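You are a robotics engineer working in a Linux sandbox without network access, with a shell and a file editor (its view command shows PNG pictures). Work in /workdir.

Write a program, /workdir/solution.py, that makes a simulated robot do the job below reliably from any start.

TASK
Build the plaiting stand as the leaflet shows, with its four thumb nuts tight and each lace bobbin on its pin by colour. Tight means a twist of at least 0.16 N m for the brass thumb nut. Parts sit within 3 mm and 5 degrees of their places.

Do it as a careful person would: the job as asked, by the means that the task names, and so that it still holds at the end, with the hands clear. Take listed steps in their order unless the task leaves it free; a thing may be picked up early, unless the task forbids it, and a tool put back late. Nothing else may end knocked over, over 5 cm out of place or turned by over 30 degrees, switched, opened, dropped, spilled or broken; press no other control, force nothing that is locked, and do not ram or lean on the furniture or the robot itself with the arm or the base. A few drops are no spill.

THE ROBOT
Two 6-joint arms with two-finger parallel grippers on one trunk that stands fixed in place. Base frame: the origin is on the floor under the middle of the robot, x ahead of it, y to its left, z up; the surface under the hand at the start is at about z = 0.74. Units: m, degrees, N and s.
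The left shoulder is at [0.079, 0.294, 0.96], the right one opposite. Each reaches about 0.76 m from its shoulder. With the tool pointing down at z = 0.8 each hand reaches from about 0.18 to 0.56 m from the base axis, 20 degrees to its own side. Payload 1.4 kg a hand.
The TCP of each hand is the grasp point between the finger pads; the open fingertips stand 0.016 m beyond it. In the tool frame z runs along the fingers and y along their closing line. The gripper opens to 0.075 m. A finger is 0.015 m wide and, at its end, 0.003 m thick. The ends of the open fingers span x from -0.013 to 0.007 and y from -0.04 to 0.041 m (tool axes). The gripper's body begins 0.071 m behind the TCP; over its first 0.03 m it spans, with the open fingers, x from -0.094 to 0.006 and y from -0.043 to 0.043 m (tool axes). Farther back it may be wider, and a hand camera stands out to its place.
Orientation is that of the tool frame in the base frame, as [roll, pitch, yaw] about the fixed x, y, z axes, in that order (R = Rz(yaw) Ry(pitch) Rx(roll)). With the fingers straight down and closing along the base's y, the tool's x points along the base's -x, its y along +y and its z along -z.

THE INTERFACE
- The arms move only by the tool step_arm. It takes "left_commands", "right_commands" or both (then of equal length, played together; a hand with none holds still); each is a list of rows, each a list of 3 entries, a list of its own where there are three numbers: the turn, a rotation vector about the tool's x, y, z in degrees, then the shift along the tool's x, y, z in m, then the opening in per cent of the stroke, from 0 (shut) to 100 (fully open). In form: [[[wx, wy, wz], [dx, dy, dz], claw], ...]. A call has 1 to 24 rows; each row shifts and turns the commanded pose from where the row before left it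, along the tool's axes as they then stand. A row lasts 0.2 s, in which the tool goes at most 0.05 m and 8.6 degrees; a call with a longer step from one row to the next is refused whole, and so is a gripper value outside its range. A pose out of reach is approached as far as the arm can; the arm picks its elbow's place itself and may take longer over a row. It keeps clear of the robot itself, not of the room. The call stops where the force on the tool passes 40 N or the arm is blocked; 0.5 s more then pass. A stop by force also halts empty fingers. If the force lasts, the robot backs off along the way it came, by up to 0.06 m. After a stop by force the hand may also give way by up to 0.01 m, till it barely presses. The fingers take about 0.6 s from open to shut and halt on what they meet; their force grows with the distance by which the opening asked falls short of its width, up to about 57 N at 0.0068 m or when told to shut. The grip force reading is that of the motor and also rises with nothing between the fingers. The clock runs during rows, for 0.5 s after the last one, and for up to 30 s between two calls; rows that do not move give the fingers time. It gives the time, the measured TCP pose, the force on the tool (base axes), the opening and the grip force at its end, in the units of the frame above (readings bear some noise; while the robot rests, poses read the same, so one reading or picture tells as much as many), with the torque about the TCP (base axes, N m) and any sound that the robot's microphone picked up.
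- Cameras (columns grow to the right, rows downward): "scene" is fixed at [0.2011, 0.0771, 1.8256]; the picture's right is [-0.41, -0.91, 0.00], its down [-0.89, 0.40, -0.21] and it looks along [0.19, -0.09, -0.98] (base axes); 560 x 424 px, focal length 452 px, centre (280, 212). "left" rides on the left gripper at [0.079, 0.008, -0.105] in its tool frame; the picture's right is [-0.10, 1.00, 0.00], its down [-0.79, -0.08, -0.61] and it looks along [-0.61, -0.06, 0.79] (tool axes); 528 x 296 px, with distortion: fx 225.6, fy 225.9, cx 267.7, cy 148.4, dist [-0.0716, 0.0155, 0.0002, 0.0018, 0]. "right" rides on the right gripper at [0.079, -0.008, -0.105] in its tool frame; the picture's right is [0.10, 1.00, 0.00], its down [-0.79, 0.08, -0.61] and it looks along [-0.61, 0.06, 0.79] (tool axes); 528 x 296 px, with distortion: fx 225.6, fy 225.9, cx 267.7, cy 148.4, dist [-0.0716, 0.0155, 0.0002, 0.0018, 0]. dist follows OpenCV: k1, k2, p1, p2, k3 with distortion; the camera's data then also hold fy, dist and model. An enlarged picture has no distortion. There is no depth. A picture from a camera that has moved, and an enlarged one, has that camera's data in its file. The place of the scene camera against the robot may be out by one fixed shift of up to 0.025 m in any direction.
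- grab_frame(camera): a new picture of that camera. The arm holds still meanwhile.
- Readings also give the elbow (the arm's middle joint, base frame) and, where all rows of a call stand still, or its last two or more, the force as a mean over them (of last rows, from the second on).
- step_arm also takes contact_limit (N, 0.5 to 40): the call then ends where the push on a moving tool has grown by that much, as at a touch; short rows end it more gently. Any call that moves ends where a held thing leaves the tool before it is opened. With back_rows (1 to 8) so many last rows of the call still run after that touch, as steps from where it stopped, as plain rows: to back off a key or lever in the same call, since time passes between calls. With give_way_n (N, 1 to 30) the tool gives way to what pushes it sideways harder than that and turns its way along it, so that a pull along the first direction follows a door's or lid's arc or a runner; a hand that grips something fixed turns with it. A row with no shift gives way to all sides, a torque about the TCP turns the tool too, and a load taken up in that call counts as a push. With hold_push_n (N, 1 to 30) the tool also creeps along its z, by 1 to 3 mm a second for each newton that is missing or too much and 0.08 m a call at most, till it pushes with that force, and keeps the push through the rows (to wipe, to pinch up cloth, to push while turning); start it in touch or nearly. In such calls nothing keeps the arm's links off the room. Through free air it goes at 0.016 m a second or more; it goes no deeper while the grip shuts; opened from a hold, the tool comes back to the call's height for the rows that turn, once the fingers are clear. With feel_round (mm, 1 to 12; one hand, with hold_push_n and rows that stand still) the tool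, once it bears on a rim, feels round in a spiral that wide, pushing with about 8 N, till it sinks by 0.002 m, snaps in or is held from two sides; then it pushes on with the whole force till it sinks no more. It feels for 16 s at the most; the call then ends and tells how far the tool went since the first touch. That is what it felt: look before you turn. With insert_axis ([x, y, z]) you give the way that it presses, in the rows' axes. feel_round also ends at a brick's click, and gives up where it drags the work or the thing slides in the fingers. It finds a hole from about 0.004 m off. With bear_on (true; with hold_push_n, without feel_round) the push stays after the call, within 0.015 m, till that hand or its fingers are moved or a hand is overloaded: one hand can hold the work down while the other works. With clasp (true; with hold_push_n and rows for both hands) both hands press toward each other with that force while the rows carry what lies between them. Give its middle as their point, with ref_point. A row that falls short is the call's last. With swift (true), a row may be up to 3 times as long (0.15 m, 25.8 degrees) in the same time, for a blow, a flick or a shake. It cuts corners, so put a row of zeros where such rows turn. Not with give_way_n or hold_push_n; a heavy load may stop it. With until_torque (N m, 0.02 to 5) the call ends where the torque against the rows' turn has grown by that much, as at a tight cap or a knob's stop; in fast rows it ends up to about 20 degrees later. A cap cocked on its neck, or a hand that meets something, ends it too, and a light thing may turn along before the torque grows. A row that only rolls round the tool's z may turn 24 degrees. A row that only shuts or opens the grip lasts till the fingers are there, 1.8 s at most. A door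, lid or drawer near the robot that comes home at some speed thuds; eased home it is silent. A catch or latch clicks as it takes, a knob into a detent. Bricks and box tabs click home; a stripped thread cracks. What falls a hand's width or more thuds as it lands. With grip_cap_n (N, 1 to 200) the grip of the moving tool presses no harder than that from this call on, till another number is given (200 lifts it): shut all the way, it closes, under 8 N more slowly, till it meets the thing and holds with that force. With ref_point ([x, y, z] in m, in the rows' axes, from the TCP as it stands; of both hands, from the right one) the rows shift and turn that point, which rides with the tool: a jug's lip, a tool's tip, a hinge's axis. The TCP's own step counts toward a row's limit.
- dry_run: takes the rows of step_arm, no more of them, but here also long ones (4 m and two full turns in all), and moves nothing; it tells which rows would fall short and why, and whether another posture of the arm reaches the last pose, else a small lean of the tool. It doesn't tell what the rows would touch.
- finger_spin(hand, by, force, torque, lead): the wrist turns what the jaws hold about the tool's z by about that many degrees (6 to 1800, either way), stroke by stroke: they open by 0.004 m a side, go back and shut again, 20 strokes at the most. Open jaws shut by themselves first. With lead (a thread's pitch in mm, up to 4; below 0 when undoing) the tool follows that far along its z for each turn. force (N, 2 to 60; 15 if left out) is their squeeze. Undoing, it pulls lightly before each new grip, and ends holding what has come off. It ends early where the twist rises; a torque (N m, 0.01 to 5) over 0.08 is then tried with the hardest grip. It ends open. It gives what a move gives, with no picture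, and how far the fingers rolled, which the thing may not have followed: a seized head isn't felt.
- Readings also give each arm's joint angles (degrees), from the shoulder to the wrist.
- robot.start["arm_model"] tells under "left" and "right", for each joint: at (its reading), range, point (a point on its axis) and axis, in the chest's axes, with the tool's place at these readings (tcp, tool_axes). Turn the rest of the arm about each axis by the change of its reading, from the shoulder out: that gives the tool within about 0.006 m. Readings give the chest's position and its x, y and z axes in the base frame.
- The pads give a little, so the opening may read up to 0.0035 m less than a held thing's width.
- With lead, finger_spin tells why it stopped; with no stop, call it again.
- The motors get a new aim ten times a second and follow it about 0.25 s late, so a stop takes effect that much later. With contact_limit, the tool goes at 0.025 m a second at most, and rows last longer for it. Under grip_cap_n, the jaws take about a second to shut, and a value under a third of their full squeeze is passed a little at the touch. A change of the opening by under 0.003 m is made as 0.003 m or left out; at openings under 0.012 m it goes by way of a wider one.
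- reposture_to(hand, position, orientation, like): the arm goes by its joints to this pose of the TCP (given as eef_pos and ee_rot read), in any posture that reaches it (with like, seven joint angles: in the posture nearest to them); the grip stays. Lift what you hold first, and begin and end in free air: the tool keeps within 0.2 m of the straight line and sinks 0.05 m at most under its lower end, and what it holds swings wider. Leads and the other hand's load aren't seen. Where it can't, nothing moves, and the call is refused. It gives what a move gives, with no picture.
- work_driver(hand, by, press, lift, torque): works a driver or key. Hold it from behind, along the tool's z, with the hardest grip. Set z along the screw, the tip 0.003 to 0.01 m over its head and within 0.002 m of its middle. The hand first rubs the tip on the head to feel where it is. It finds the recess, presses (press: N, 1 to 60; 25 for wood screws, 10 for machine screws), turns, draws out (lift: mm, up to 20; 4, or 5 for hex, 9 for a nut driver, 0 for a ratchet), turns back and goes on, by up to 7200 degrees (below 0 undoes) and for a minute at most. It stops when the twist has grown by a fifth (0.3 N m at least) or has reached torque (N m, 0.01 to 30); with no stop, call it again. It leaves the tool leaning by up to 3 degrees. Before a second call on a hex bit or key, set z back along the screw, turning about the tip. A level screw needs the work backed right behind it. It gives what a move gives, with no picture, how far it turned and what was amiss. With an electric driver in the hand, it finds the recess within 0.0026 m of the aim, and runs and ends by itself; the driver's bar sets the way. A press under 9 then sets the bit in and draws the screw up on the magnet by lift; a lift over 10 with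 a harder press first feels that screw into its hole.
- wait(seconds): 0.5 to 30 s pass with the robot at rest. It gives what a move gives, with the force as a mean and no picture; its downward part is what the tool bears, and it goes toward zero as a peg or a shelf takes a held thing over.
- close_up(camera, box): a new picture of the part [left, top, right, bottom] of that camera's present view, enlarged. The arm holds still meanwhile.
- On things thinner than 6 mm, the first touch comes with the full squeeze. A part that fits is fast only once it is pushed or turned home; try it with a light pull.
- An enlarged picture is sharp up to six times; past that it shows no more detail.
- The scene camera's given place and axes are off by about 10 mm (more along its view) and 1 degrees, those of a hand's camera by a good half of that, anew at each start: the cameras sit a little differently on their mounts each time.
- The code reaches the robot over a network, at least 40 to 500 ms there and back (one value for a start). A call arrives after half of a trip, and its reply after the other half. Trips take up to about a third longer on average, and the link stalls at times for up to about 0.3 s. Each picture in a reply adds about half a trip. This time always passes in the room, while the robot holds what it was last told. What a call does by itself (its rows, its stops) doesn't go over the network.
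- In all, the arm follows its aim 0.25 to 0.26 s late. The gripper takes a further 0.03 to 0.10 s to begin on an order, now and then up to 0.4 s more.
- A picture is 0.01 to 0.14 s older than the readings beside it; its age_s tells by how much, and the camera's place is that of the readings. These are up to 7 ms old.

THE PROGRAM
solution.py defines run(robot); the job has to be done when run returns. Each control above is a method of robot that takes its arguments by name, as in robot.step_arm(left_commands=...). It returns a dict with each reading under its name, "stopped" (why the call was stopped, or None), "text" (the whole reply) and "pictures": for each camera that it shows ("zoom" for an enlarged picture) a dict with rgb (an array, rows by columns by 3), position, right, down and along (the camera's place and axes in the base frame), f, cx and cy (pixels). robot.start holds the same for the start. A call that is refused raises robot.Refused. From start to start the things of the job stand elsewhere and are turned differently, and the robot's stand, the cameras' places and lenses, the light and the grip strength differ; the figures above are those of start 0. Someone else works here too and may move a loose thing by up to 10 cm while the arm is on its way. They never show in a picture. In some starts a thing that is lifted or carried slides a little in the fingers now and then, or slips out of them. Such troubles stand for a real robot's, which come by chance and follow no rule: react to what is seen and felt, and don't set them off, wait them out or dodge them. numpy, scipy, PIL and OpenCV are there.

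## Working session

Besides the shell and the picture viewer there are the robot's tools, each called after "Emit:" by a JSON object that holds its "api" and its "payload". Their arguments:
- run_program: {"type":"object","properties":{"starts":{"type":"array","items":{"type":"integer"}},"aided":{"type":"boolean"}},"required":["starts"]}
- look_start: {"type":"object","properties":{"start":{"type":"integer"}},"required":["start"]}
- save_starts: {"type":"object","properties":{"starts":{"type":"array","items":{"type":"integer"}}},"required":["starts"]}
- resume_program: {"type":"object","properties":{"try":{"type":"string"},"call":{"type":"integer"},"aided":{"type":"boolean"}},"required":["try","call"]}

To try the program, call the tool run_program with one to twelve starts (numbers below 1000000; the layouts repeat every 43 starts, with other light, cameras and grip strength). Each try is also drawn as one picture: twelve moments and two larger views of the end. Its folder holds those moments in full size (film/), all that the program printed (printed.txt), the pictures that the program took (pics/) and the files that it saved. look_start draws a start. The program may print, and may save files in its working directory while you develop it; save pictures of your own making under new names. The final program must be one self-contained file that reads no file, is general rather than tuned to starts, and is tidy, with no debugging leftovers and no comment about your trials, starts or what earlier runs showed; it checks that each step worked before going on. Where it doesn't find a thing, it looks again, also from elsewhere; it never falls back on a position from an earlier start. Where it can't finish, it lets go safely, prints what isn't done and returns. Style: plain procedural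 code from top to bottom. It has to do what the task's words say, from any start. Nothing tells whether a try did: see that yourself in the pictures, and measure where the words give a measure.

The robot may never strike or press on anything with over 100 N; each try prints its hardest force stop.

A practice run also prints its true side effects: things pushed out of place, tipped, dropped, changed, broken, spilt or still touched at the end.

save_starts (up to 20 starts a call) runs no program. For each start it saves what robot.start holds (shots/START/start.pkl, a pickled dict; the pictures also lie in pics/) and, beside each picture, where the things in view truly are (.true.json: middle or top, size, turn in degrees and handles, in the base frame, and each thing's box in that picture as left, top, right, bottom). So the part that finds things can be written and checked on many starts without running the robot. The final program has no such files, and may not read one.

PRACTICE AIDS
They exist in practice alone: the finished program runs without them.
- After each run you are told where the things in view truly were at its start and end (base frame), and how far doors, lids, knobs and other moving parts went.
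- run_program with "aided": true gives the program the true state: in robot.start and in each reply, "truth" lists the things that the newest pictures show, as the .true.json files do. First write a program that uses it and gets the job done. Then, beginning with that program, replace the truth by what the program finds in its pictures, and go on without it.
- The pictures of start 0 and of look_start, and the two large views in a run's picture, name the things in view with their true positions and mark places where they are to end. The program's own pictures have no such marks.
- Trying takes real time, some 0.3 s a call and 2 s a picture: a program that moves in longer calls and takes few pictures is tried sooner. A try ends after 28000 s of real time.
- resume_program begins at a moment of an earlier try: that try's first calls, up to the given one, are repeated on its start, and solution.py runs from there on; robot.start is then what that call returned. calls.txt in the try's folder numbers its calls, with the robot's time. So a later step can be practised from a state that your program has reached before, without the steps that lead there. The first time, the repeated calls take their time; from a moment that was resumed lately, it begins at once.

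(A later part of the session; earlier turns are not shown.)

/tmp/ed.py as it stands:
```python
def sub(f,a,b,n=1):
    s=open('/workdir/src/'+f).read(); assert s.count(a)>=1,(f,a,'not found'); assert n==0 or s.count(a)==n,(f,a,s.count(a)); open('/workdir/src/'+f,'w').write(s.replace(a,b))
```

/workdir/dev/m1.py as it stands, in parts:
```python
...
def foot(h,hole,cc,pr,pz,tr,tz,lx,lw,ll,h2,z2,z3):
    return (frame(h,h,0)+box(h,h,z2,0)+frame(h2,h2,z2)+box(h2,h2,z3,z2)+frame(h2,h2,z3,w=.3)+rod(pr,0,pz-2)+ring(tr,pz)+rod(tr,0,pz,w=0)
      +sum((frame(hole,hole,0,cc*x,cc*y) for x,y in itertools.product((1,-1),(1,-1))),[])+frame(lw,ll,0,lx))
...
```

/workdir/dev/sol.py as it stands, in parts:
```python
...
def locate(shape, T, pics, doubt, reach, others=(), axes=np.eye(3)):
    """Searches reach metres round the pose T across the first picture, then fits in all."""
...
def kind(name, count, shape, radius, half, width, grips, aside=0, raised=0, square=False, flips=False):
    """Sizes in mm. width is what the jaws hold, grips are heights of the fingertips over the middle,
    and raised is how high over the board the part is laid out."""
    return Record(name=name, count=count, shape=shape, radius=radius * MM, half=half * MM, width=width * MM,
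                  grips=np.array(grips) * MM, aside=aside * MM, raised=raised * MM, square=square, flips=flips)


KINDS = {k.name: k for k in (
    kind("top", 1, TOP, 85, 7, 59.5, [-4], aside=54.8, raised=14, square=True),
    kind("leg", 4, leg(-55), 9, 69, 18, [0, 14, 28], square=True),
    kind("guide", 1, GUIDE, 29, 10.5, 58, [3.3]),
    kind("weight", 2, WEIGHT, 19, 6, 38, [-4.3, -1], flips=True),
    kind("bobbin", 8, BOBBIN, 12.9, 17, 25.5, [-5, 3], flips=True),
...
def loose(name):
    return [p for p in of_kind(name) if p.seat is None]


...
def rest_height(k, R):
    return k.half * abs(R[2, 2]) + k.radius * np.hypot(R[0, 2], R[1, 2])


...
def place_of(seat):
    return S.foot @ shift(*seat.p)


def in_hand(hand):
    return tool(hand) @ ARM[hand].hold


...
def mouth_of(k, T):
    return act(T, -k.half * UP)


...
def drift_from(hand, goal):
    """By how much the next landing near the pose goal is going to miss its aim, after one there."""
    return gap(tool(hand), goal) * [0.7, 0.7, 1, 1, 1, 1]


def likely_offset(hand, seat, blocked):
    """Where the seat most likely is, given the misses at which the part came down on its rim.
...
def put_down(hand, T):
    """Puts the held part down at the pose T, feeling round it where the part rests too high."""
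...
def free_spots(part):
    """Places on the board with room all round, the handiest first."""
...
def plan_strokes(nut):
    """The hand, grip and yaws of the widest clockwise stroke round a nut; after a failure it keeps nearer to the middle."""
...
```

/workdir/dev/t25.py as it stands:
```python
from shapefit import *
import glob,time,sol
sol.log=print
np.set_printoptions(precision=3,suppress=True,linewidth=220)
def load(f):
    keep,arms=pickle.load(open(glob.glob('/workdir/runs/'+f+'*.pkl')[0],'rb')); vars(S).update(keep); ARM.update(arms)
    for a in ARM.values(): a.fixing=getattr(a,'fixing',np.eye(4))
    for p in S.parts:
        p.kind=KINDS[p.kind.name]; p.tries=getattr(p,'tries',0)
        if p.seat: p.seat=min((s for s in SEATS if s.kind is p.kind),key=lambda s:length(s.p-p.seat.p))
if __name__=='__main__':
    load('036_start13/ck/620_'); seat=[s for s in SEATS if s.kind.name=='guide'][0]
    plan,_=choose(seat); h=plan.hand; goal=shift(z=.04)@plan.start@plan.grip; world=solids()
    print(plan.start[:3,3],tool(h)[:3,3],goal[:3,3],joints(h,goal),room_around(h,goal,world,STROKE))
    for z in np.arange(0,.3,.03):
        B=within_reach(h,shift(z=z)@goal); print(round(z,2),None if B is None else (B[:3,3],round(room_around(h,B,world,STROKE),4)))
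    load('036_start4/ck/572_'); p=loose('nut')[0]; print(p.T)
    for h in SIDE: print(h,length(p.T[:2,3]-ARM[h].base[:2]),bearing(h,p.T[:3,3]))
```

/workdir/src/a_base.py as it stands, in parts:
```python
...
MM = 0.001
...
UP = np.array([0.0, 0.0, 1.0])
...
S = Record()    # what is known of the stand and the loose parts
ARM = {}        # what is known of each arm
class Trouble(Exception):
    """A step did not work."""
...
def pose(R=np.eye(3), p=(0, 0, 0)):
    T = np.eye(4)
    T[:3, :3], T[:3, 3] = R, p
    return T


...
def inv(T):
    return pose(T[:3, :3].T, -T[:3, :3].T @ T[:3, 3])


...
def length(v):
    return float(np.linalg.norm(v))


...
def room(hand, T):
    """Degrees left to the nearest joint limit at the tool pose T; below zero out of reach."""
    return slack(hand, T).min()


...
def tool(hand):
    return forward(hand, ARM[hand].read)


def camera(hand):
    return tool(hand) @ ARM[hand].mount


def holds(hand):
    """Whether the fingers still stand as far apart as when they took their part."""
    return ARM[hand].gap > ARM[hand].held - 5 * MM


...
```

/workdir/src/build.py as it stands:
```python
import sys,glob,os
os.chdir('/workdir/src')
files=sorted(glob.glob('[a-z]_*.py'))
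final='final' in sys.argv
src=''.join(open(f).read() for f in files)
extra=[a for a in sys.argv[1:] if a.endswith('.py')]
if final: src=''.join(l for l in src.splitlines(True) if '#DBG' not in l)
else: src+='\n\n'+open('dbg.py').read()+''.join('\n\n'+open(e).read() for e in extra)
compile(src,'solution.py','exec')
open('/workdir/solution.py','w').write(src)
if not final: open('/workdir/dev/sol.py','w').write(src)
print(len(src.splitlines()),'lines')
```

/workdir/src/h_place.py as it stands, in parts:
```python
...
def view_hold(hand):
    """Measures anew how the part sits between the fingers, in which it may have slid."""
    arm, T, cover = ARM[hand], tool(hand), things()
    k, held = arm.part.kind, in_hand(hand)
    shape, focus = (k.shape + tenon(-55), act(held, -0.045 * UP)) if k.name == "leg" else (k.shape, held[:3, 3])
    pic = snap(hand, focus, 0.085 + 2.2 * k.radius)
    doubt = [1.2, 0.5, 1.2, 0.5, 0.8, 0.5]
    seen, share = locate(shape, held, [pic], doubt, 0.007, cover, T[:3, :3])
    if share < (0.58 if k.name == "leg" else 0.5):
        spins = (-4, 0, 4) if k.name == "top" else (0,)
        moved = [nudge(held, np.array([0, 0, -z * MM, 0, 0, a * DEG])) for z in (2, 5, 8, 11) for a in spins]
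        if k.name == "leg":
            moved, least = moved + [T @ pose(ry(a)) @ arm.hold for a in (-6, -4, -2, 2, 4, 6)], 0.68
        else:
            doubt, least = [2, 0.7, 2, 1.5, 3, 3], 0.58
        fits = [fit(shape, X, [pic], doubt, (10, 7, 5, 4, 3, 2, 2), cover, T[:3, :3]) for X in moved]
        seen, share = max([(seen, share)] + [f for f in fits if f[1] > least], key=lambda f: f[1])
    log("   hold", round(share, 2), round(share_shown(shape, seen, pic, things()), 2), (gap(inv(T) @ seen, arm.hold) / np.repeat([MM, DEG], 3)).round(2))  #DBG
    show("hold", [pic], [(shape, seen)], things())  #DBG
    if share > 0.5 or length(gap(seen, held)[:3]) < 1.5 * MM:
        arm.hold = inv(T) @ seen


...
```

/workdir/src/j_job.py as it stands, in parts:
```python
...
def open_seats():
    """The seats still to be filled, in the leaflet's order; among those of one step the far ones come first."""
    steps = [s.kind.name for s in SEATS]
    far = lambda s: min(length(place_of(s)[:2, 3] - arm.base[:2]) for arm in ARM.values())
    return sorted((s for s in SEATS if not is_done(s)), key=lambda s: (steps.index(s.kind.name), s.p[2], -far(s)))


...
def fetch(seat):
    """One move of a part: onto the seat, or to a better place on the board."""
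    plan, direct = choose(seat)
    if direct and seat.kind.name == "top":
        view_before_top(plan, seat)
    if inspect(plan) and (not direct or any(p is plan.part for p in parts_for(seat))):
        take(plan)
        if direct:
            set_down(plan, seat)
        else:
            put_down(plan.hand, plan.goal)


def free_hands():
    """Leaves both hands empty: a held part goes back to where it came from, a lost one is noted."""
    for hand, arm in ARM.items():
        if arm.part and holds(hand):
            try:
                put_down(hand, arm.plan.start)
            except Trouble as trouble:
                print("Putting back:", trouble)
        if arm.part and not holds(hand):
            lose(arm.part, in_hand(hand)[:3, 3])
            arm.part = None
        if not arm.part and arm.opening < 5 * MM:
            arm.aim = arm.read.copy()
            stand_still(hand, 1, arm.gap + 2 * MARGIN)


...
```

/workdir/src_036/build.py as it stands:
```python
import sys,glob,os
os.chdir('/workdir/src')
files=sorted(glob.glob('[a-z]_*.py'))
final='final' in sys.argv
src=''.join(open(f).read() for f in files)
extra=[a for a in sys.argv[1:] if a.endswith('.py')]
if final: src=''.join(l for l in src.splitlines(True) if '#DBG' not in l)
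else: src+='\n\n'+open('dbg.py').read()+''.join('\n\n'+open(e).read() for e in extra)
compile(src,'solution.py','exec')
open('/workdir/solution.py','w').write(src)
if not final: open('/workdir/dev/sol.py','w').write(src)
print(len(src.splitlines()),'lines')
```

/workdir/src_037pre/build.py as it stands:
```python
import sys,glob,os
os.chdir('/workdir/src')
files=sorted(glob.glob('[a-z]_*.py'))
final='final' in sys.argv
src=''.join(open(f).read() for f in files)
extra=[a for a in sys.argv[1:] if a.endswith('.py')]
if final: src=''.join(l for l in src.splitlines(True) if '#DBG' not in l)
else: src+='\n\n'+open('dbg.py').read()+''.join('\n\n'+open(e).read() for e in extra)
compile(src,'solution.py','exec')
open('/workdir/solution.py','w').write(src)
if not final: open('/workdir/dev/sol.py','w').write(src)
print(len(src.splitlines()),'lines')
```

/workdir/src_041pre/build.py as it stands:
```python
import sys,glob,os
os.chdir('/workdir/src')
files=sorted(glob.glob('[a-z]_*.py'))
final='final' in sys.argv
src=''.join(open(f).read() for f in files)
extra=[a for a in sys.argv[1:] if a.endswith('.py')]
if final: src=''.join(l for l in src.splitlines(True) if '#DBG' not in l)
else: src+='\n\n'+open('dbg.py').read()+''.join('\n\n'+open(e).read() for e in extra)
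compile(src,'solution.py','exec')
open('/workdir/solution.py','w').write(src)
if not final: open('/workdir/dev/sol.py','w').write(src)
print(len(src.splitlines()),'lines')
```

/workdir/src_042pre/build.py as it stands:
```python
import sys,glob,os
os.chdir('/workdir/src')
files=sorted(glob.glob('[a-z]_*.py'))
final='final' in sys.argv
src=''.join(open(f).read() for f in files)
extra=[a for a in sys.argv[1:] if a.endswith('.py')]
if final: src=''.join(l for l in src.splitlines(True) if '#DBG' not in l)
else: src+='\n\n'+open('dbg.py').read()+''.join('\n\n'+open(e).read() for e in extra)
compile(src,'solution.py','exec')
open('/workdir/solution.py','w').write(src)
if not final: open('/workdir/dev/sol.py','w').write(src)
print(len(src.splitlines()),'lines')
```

View /tmp/v.png

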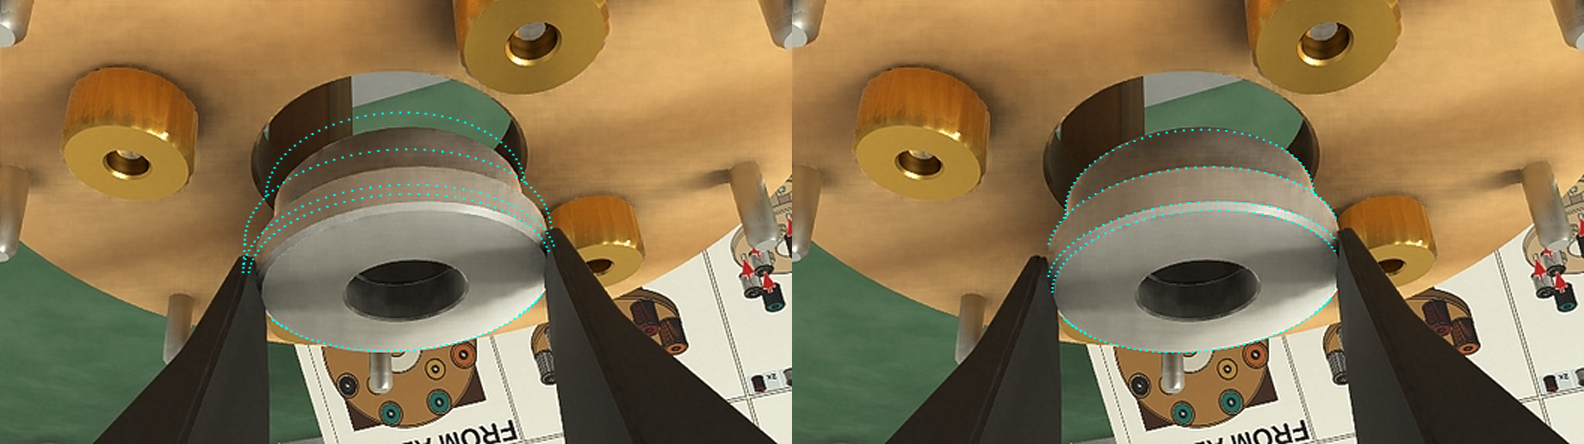

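```bash
cd /workdir/src; cat > /tmp/e2.py <<'EOF'
import sys; sys.path.insert(0,'/tmp')
from ed import sub
sub('h_place.py','''        seen, share = max([(seen, share)] + [f for f in fits if f[1] > least], key=lambda f: f[1])
''','''        if not k.square:
            fits.append(locate(shape, held, [pic], [5, 1, 5, 2, 5, 3], 0.014, cover, T[:3, :3]))
        seen, share = max([(seen, share)] + [f for f in fits if f[1] > least], key=lambda f: f[1])
''')
sub('j_job.py','''    """One move of a part: onto the seat, or to a better place on the board."""
''','''    """One move of a part: onto the seat, or to a better place on the board."""
    if any(arm.part for arm in ARM.values()):
        raise Trouble("a hand is not free")
''')
EOF
python3 /tmp/e2.py; python3 build.py; cd /workdir/dev; python3 lint.py; cat t30.py; cat /workdir/src/e_calib.py; grep -h "   hold" /workdir/runs/042_start*/log.txt | awk '{print int($2*10)/10}' | sort | uniq -c
```

```text
2114 lines
unused ['run']
from t25 import *
import sys
sol.log=lambda *a: None
sol.search=lambda *a,**k: None
tilt=lambda p: round(np.arctan2(p.grip[0,2],-p.grip[2,2])/DEG)
for f in sys.argv[1:]:
    flip=f.endswith('!'); f=f.rstrip('!')
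    load(f); S.failed=[]; S.dropped=None; n=0; print(f)
    for p in S.parts: p.face=None; p.tight=getattr(p,'tight',False)
    if flip:
        for p in loose('nut'): p.face=-UP
    while open_seats():
        st=open_seats()[0]; t=time.time(); n+=1
        if n>40: break
        try: plan,direct=choose(st)
        except Trouble as e: print('FAIL',e,round(time.time()-t)); p=(parts_for(st) or [new_part(st.kind,np.eye(4))])[0]; S.parts+=[p]*(not any(p is q for q in S.parts)); p.seat=st; p.T=place_of(st); p.tight=True; continue
        print(plan.part.kind.name[:3]+('' if direct else ' RELAY %d->%d w%d'%(lean(plan.start),lean(plan.goal),plan.width/MM)),plan.hand[0]+str(tilt(plan)),'c%.0f'%plan.cost,'%.0fs'%(time.time()-t) if time.time()-t>3 else '',end='| ')
        part=plan.part
        if direct: part.seat=st; part.T=place_of(st); part.tight=True
        else:
            T=plan.goal
            if part.face is not None: part.face=T[:3,2]*np.sign(part.face@plan.start[:3,2])
            R=rz(heading(T[:3,2]))@ry(90) if is_lying(T) else np.eye(3)
            part.T=T if part.kind.square else pose(R,T[:3,3]+(rest_height(part.kind,R)-rest_height(part.kind,T))*UP)
    print()


# ---------------------------------------------------------------- calibrating the arms on the foot

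def begin(robot):
    S.robot, S.parts, S.foot, S.rack, S.dropped, S.failed = robot, [], None, None, None, []
    side = min(-555, robot.start["right_eef_pos"][1] / MM - 125)
    S.keep_off = [(box(600, 900, 0, 895, 700) + box(900, 50, 0, 1600, 0, side), np.eye(4))]
    for hand in SIDE:
        base = np.array(robot.start["arm_model"][hand]["point"][0]) * [1, 1, 0] + robot.start["chest position"]
        ARM[hand] = Record(base=base, offset=np.zeros(6), fixing=np.eye(4), opening=STROKE, part=None, views=[], tips=[])
    note(robot.start)
    for hand, arm in ARM.items():
        arm.lens = robot.start["pictures"][hand]
        arm.mount = arm.given_mount = inv(chain(hand, arm.read)[2]) @ stated_pose(arm.lens)
        arm.aim = arm.sent = arm.read.copy()


def adjust():
    """Joint offsets, arm fixings, camera mounts and the foot's place that best explain all views of foot and fingers."""
    spread = np.r_[np.tile(np.r_[0.6, 0.4, 0.45, 2.5, 2, 3, np.repeat([4.5 * MM, 0.35 * DEG, 1.4 * MM, 0.18 * DEG], 3)], 2),
                   0.1, 0.1, 1.0]

    def unpack(x):
        x = x * spread
        for hand, own in zip(SIDE, (x[:18], x[18:36])):
            arm, s = ARM[hand], SIDE[hand]
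            # The readings are squared up at the tool, so a wrist's offset comes with a shift of the whole arm.
            usual = np.array([4.1 * own[3], -s * (1.3 + 1.1 * own[4]), -3.1, 0.36 * s, -0.65, 0]) * np.repeat([MM, DEG], 3)
            arm.offset = own[:6]
            arm.mount = arm.given_mount @ nudge(np.eye(4), own[6:12])
            arm.fixing = nudge(shift(*arm.base), usual + own[12:]) @ shift(*-arm.base)
        return nudge(S.foot, np.r_[x[36:38], 0, 0, 0, x[38]])

    def misses(x):
        foot = unpack(x)
        seen = [gap(forward(hand, read) @ arm.mount @ X, foot) / np.repeat([0.8 * MM, 0.18 * DEG], 3)
                for hand, arm in ARM.items() for read, X, _ in arm.views]
        seen += [(act(arm.mount, tip) - TIP) / (0.5 * MM) for arm in ARM.values() for tip in arm.tips]
        return np.concatenate([x] + [m / np.sqrt(np.sqrt(1 + m @ m / 12)) for m in seen])

    S.foot = unpack(least_squares(misses, np.zeros(39), max_nfev=15).x)


def view_fingers(hand):
    """Finds the fingertips in their camera's picture, for the calibration."""
    arm, T = ARM[hand], tool(hand)
    pic = snap(hand, T[:3, 3], 0.13)
    pic.img, pic.hands = 255 * (pic.img / 255) ** 0.6, []
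    far = T[:3, 3] - pic.eye[:3, 3]
    seen, share = max((locate(fingertips(arm.gap), shift(*far * k) @ T, [pic], [6, 6, 6, 0.4, 0.4, 0.4], 0.015)
                       for k in (-0.06, -0.03, 0, 0.03, 0.06)), key=lambda g: g[1])
    log("fingers", hand, round(share, 2), np.round(act(inv(T) @ seen, TIP) / MM - TIP / MM, 1))  #DBG
    show("fingers", [pic], [(fingertips(arm.gap), seen)])  #DBG
    if share > 0.7:
        arm.tips.append(act(inv(pic.eye) @ seen, TIP))


def search_foot(pic):
    """The foot's pose in a wide picture, if it is there."""
    found = []
    centre = pic.eye[:3, 3] + pic.eye[:3, :3] @ [0, -0.2, 1] * 0.3
    for x, y, yaw, z in itertools.product((-0.07, 0.07), (-0.14, 0, 0.14), range(0, 90, 6), (-0.015, 0.015)):
        T, shifts = pose(rz(yaw), (centre[0] + x, centre[1] + y, FOOT_Z + z)), grid(0.07, 0.005)
        scores = scan(BARE_FOOT, T, pic, shifts, 3.0, spacing=7)
        found.append((scores.max(), shift(*shifts[scores.argmax()]) @ T))
    best = None, 0.0
    for _, T in sorted(found, key=lambda f: -f[0])[:8]:
        best = max(best, fit(BARE_FOOT, T, [pic], [20, 20, 20, 4, 4, 6], (10, 8, 6, 4, 3, 3, 2)), key=lambda g: g[1])
    log("search_foot", best[1])  #DBG
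    return best[0] if best[1] > 0.7 else None


def add_view(hand, pic, seen):
    ARM[hand].views.append((pic.read, inv(pic.eye) @ seen, pic))
    adjust()


def find_foot():
    for x, y in ((0.47, 0.07), (0.42, 0.15), (0.45, -0.05), (0.55, 0.1), (0.35, 0.05), (0.5, 0.25), (0.45, -0.2)):
        target = np.array([x, y, FOOT_Z])
        if hand := try_to_see(target, 0.32, slant=10):
            pic = snap(hand, target, 0.5)
            seen = search_foot(pic)
            if seen is not None:
                S.foot = pose(rz(heading(seen[:3, 0])), [*seen[:2, 3], FOOT_Z])
                return add_view(hand, pic, seen)
    raise Trouble("the stand's foot is not to be found")


def view_foot(hand):
    """Fits the foot in a new picture and, if it is clear, adds that view to the calibration."""
    reach = 0.02 if ARM[hand].views else 0.05
    pic = snap(hand, S.foot[:3, 3], 0.26 + 2 * reach)
    best = S.foot, 0.0
    for yaw, far in itertools.product((0, -5, 5), (0, -0.05, 0.05)):
        start = nudge(S.foot, np.r_[(S.foot[:3, 3] - pic.eye[:3, 3]) * far, 0, 0, yaw * DEG])
        best = max(best, locate(BARE_FOOT, start, [pic], [20, 20, 20, 5, 5, 5], reach), key=lambda g: g[1])
        if best[1] > 0.85:
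            break
    log("view_foot", hand, round(best[1], 2), np.round(gap(best[0], S.foot) / np.repeat([MM, DEG], 3), 1))  #DBG
    show("foot", [pic], [(BARE_FOOT, best[0])])  #DBG
    if best[1] > 0.72:
        add_view(hand, pic, best[0])


def label_side():
    """By how much the foot's frame has to be turned for the white label to lie toward -x."""
    patch = np.array([(-62.5 + x, y, 0) for x in (-6, 6) for y in range(-32, 33, 4)]) * MM
    brightness = []
    for quarter in range(4):
        seen = [colour(pic, act(pic.eye @ X @ pose(rz(90 * quarter)), patch)) for arm in ARM.values() for _, X, pic in arm.views]
        brightness.append(np.median([c.min() for c in seen if c is not None] or [0]))
    log("label", brightness)  #DBG
    if max(brightness) < 1.5 * sorted(brightness)[-2]:
        raise Trouble("the foot's label is not to be seen")
    return pose(rz(90 * np.argmax(brightness)))


def calibrate():
    find_foot()
    for hand in SIDE:
        for aside, slant, distance in ((0, 15, 0.3), (50, 5, 0.25), (45, 35, 0.32), (0, 35, 0.26), (-45, 35, 0.32),
                                       (-50, 5, 0.25), (0, 0, 0.22)):
            if try_to_see(S.foot[:3, 3], distance, [hand], aside, slant):
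                view_foot(hand)
                if len(ARM[hand].tips) < 3:
                    view_fingers(hand)
        if len(ARM[hand].views) < 3:
            raise Trouble(f"the {hand} camera does not see the foot well")
    adjust()
    for hand, arm in ARM.items(): log(hand, "rms", np.sqrt(np.mean([(gap(forward(hand, r) @ arm.mount @ X, S.foot) / np.repeat([MM, DEG], 3)) ** 2 for r, X, _ in arm.views], 0)).round(2))  #DBG
    S.foot = S.foot @ label_side()
    for arm in ARM.values(): arm.views = []  #DBG
    log("foot", S.foot[:3, 3], heading(S.foot[:3, 0]))  #DBG
    for hand in SIDE: log(hand, ARM[hand].offset.round(2), (gap(ARM[hand].mount, ARM[hand].given_mount) / np.repeat([MM, DEG], 3)).round(2), [((act(ARM[hand].mount, t) - TIP) / MM).round(1) for t in ARM[hand].tips])  #DBG
     10 0.2
     24 0.3
     10 0.4
     79 0.5
     97 0.6
    194 0.7
    186 0.8
     11 0.9
```

```bash
cd /workdir/src; cat > /tmp/e3.py <<'EOF'
import sys; sys.path.insert(0,'/tmp')
from ed import sub
sub('j_job.py','''def free_hands():
    """Leaves both hands empty: a held part goes back to where it came from, a lost one is noted."""
    for hand, arm in ARM.items():
        if arm.part and holds(hand):
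            try:
                put_down(hand, arm.plan.start)
            except Trouble as trouble:
                print("Putting back:", trouble)
''','''def put_back(hand):
    """Takes the held part back to where it came from, or else to a free spot on the board."""
    arm = ARM[hand]
    start = arm.plan.start
    spots = [pose(start[:3, :3], p + rest_height(arm.part.kind, start) * UP) for p in free_spots(arm.part)]
    for T in [start] + [T for T in spots if room(hand, T @ inv(arm.hold)) > 4][:2]:
        if arm.part and holds(hand):
            try:
                put_down(hand, T)
            except Trouble as trouble:
                print("Putting back:", trouble)


def free_hands():
    """Leaves both hands empty: a held part is put back, a lost one is noted."""
    for hand, arm in ARM.items():
        if arm.part and holds(hand):
            put_back(hand)
''')
EOF
python3 /tmp/e3.py; python3 build.py; cd /workdir/dev; python3 lint.py
cat > t48.py <<'EOF'
from t25 import *
sol.log=lambda *a: None
import os
for d in sorted(glob.glob('/workdir/runs/042_start*')):
    fs=sorted(glob.glob(d+'/ck/*set_top.pkl'))
    if not fs: continue
    load(fs[0][len('/workdir/runs/'):-4])
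    out=[]
    for seat in [s for s in open_seats() if s.kind.name=='nut']:
        nut=loose('nut')[0]; nut.seat=seat; nut.T=place_of(seat); nut.tight=True; r=[]
        for i in range(3):
            try: p=plan_strokes(nut); r.append('%s%d:%d'%(p.hand[0],p.tilt,p.first-p.last))
            except Trouble: r.append('FAIL')
        out.append('/'.join(r))
    print(os.path.basename(d),S.foot[:2,3].round(3),out)
EOF
(python3 t48.py > /tmp/t48.txt &) ; for s in 21 22 23 25; do ls /workdir/runs/042_start$s/ck | grep survey | sed "s#^#042_start$s/ck/#; s#.pkl##"; done | xargs timeout 500 python3 t30.py; cat /tmp/t48.txt
```

```text
2124 lines
unused ['run']
042_start21/ck/85_survey
wei r25 c8 | wei r35 c11 | leg r40 c20 18s| leg r30 c17 | leg r30 c17 | leg r35 c19 | top l35 c15 | nut l40 c12 5s| nut r35 c10 3s| nut l30 c8 | nut r25 c6 | gui r35 c22 | bob l50 c16 5s| bob RELAY 89->90 w25 r95 c37 17s| bob RELAY 90->0 w25 l50 c23 13s| bob r45 c15 4s| bob r45 c16 4s| bob r35 c12 5s| bob r35 c16 3s| bob r25 c7 | bob r55 c19 8s| bob r20 c5 | 
042_start22/ck/157_survey
wei l-10 c7 4s| wei l-20 c15 | leg l25 c18 15s| leg l35 c23 7s| leg r15 c11 | leg r35 c25 | top l10 c4 | nut l10 c2 | nut l10 c2 | nut l10 c3 | FAIL a nut is not to be found 0
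gui l-15 c37 | bob l15 c4 | bob l15 c5 | bob r45 c14 | bob r20 c4 | bob l10 c2 | bob l10 c2 | bob l15 c5 | bob l25 c9 | 
042_start23/ck/150_survey
wei l15 c4 | wei l15 c2 | leg l50 c26 23s| leg l55 c29 3s| leg r55 c34 | leg l65 c42 | top l20 c8 | nut l30 c7 6s| nut l25 c8 6s| nut l15 c7 5s| nut l15 c9 3s| gui l25 c17 | bob l40 c14 5s| bob RELAY 89->0 w25 r50 c24 9s| bob l35 c11 | bob l45 c16 7s| bob l30 c11 | bob r50 c18 7s| bob l40 c15 | bob l15 c5 | bob l45 c16 | 
042_start25/ck/176_survey
wei r10 c4 | FAIL a weight is not to be found 0
leg r10 c7 50s| leg r20 c13 4s| leg r10 c8 | leg r10 c9 | top l10 c4 | nut l20 c9 9s| nut l15 c7 4s| nut l10 c8 3s| nut l10 c7 | gui l15 c21 9s| bob r20 c6 6s| bob r35 c15 16s| bob r10 c3 | bob r30 c9 | bob r-30 c31 17s| bob r10 c2 | bob r20 c10 | bob r10 c2 | 
042_start20 [0.495 0.166] ['l25:120/l25:120/l20:80', 'l20:120/l20:120/l15:80', 'l15:120/l15:120/l15:80', 'l15:120/l15:120/l15:80']
042_start21 [ 0.547 -0.03 ] ['r50:90/r50:90/r45:80', 'r35:70/r35:70/r35:70', 'l35:110/l35:110/l30:80', 'r25:120/r25:120/r20:80']Traceback (most recent call last):
  File "/workdir/dev/t48.py", line 10, in <module>
    nut=loose('nut')[0]; nut.seat=seat; nut.T=place_of(seat); nut.tight=True; r=[]
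        ~~~~~~~~~~~~^^^
IndexError: list index out of range
```

```bash
cd /workdir/dev; sed -i "s/nut=loose('nut')\[0\];/nut=new_part(KINDS['nut'],np.eye(4)); S.parts.append(nut);/" t48.py; timeout 550 python3 t48.py
```

```text
042_start20 [0.495 0.166] ['l25:120/l25:120/l20:80', 'l20:120/l20:120/l15:80', 'l15:120/l15:120/l15:80', 'l15:120/l15:120/l15:80']
042_start21 [ 0.547 -0.03 ] ['r50:90/r50:90/r45:80', 'r35:70/r35:70/r35:70', 'l35:110/l35:110/l30:80', 'r25:120/r25:120/r20:80']
042_start22 [0.394 0.118] ['l15:120/l15:120/l15:80', 'l15:120/l15:120/l15:80', 'l15:120/l15:120/l15:80', 'l15:120/l15:120/l15:80']
042_start23 [0.544 0.169] ['l35:110/l35:110/l30:80', 'l35:120/l35:120/l25:80', 'l15:120/l15:120/l15:80', 'l15:120/l15:120/l15:80']
042_start25 [0.394 0.015] ['r15:120/r15:120/r15:80', 'l15:120/l15:120/l15:80', 'r15:120/r15:120/r15:80', 'l15:120/l15:120/l15:80']
042_start26 [0.497 0.117] ['l35:115/l35:115/l25:75', 'l30:120/l30:120/l20:80', 'l20:120/l20:120/l15:80', 'l15:120/l15:120/l15:80']
042_start27 [0.443 0.114] ['l15:120/l15:120/l15:80', 'l15:120/l15:120/l15:80', 'l15:120/l15:120/l15:80', 'l15:120/l15:120/l15:80']
042_start28 [0.495 0.035] ['l40:100/l40:100/l35:80', 'l35:120/l35:120/l25:80', 'r25:120/r25:120/r20:80', 'l15:120/l15:120/l15:80']
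042_start29 [0.444 0.026] ['r30:120/r30:120/r20:80', 'l20:120/l20:120/l15:80', 'r15:120/r15:120/r15:80', 'l15:120/l15:120/l15:80']
042_start46 [0.38  0.073] ['l15:120/l15:120/l15:80', 'l15:120/l15:120/l15:80', 'l15:120/l15:120/l15:80', 'l15:120/l15:120/l15:80']
042_start51 [0.494 0.116] ['l30:115/l30:115/l25:80', 'l25:120/l25:120/l20:80', 'l15:120/l15:120/l15:80', 'l15:120/l15:120/l15:80']
```

```bash
cd /workdir/runs; for d in 042_start*; do echo $d $(grep checkpoint $d/log.txt | head -1 | grep -o "wall=[0-9:]*") $(grep checkpoint $d/log.txt | tail -1 | grep -o "t=.*") ; done; df -h /workdir | tail -1; free -m
```

```text
042_start20 wall=15:11:59 t=2400.7 wall=17:00:43 cpu=259
042_start21 wall=15:08:49 t=1261.9 wall=16:08:08 cpu=175
042_start22 wall=15:12:07 t=2245.6 wall=16:42:42 cpu=323
042_start23 wall=15:11:13 t=2258.8 wall=17:01:29 cpu=257
042_start24 wall=15:06:02 t=1169.6 wall=15:47:57 cpu=277
042_start25 wall=15:16:01 t=2328.3 wall=16:52:47 cpu=325
042_start26 wall=15:07:46 t=2396.7 wall=16:55:00 cpu=301
042_start27 wall=15:09:04 t=2010.3 wall=16:47:02 cpu=259
042_start28 wall=15:08:32 t=2524.4 wall=17:14:51 cpu=258
042_start29 wall=15:07:05 t=1988.9 wall=16:45:00 cpu=174
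042_start46 wall=15:08:44 t=2082.8 wall=16:40:19 cpu=225
042_start51 wall=15:10:25 t=2374.7 wall=16:50:46 cpu=286
/dev/vda        252G   14G   68G  17% /
               total        used        free      shared  buff/cache   available
Mem:            3984         417        3473          13         382        3567
Swap:              0           0           0
```

```bash
cd /workdir/dev; cat > t49.py <<'EOF'
from t25 import *
for kind_ in ('leg','nut','guide','top','weight','bobbin'):
    f=sorted(glob.glob(f'/workdir/runs/042_start28/ck/*hover_{kind_}.pkl'))[0]
    load(f[len('/workdir/runs/'):-4])
    hand=[h for h in ARM if ARM[h].part][0]; ARM[hand].part.kind=KINDS[kind_]
    seat=open_seats()[0]; ray=mouth_of(seat.kind,in_hand(hand))-camera(hand)[:3,3]
    o=likely_offset(hand,seat,[]); b=[o+seat.lead*UP]; seq=[o]
    for i in range(9):
        o=likely_offset(hand,seat,b); b.append(o+seat.lead*UP); seq.append(o)
    a=ray[:2]/length(ray[:2])
    print(kind_,[(round(float(o[:2]@a/MM),1),round(float(o[:2]@[a[1],-a[0]]/MM),1)) for o in seq])
    got=[]
    def pd(h,T): got.append(T[:3,3].round(3)); raise Trouble('x')
    sol.put_down=pd; t=time.time(); sol.put_back(hand); print(got,time.time()-t, drift_from(hand,tool(hand)))
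EOF
python3 t49.py 2>&1 | grep -v Putting; grep -h END /workdir/runs/042_start2[0-3]/log.txt
```

```text
leg [(1.5, 0.1), (0.6, -0.2), (1.1, 1.0), (1.3, -1.1), (2.4, -0.1), (-0.0, 0.3), (1.4, 1.6), (0.7, -1.4), (2.2, -1.0), (2.6, 0.8)]
[array([ 0.587, -0.231,  0.823]), array([ 0.332, -0.209,  0.823])] 0.01686263084411621 [0. 0. 0. 0. 0. 0.]
nut [(0.0, 0.0), (-1.1, -0.0), (-0.9, 0.8), (-0.8, -0.9), (0.8, -0.1), (-2.2, -0.1), (0.2, 1.3), (-0.0, -1.5), (-1.7, 1.4), (-2.0, -1.4)]
[array([0.331, 0.208, 0.76 ]), array([ 0.372, -0.009,  0.76 ]), array([0.332, 0.071, 0.76 ])] 0.023656845092773438 [0. 0. 0. 0. 0. 0.]
guide [(0.0, 0.0), (-0.9, -0.0), (-0.3, 1.0), (-0.4, -1.1), (0.9, 0.0), (-1.5, 0.2), (-1.0, -1.2), (-0.7, 1.8), (0.6, -1.1), (0.7, 1.0)]
[array([0.315, 0.134, 0.764]), array([0.332, 0.091, 0.765]), array([ 0.332, -0.109,  0.765])] 0.02076864242553711 [0. 0. 0. 0. 0. 0.]
top [(0.0, 0.0), (-0.9, 0.1), (-0.4, -0.8), (-0.4, 1.2), (0.9, -0.1), (-1.7, -0.1), (-0.5, -1.7), (-0.9, 1.5), (0.8, 0.9), (-1.6, -1.2)]
[array([0.52 , 0.299, 0.775]), array([0.512, 0.231, 0.761]), array([0.572, 0.231, 0.761])] 0.019092082977294922 [0. 0. 0. 0. 0. 0.]
weight [(0.0, 0.0), (-0.8, -0.2), (-0.4, 1.0), (-0.4, -1.2), (0.8, 0.2), (-1.6, 0.3), (-0.4, 1.7), (0.3, -1.2), (-1.5, -1.2), (0.9, 0.9)]
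[array([ 0.321, -0.096,  0.76 ]), array([0.372, 0.091, 0.76 ]), array([ 0.332, -0.109,  0.76 ])] 0.018617868423461914 [0. 0. 0. 0. 0. 0.]
bobbin [(0.0, 0.0), (-1.3, -0.1), (-0.9, 0.8), (-0.6, -1.1), (0.8, 0.1), (-2.1, -0.2), (-0.3, 1.5), (-1.6, -1.4), (-2.2, 1.1), (0.7, -1.0)]
[array([ 0.528, -0.273,  0.771]), array([0.372, 0.071, 0.771]), array([ 0.372, -0.089,  0.771])] 0.02768564224243164 [0. 0. 0. 0. 0. 0.]
END cpu 262 rss ['VmHWM:\t  172164 kB\n']
END cpu 176 rss ['VmHWM:\t  173080 kB\n']
END cpu 326 rss ['VmHWM:\t  173392 kB\n']
END cpu 259 rss ['VmHWM:\t  169460 kB\n']
```

```bash
cd /workdir; rm -rf src_043pre; cp -r src src_043pre; cd src; python3 build.py
```

```text
2124 lines
```

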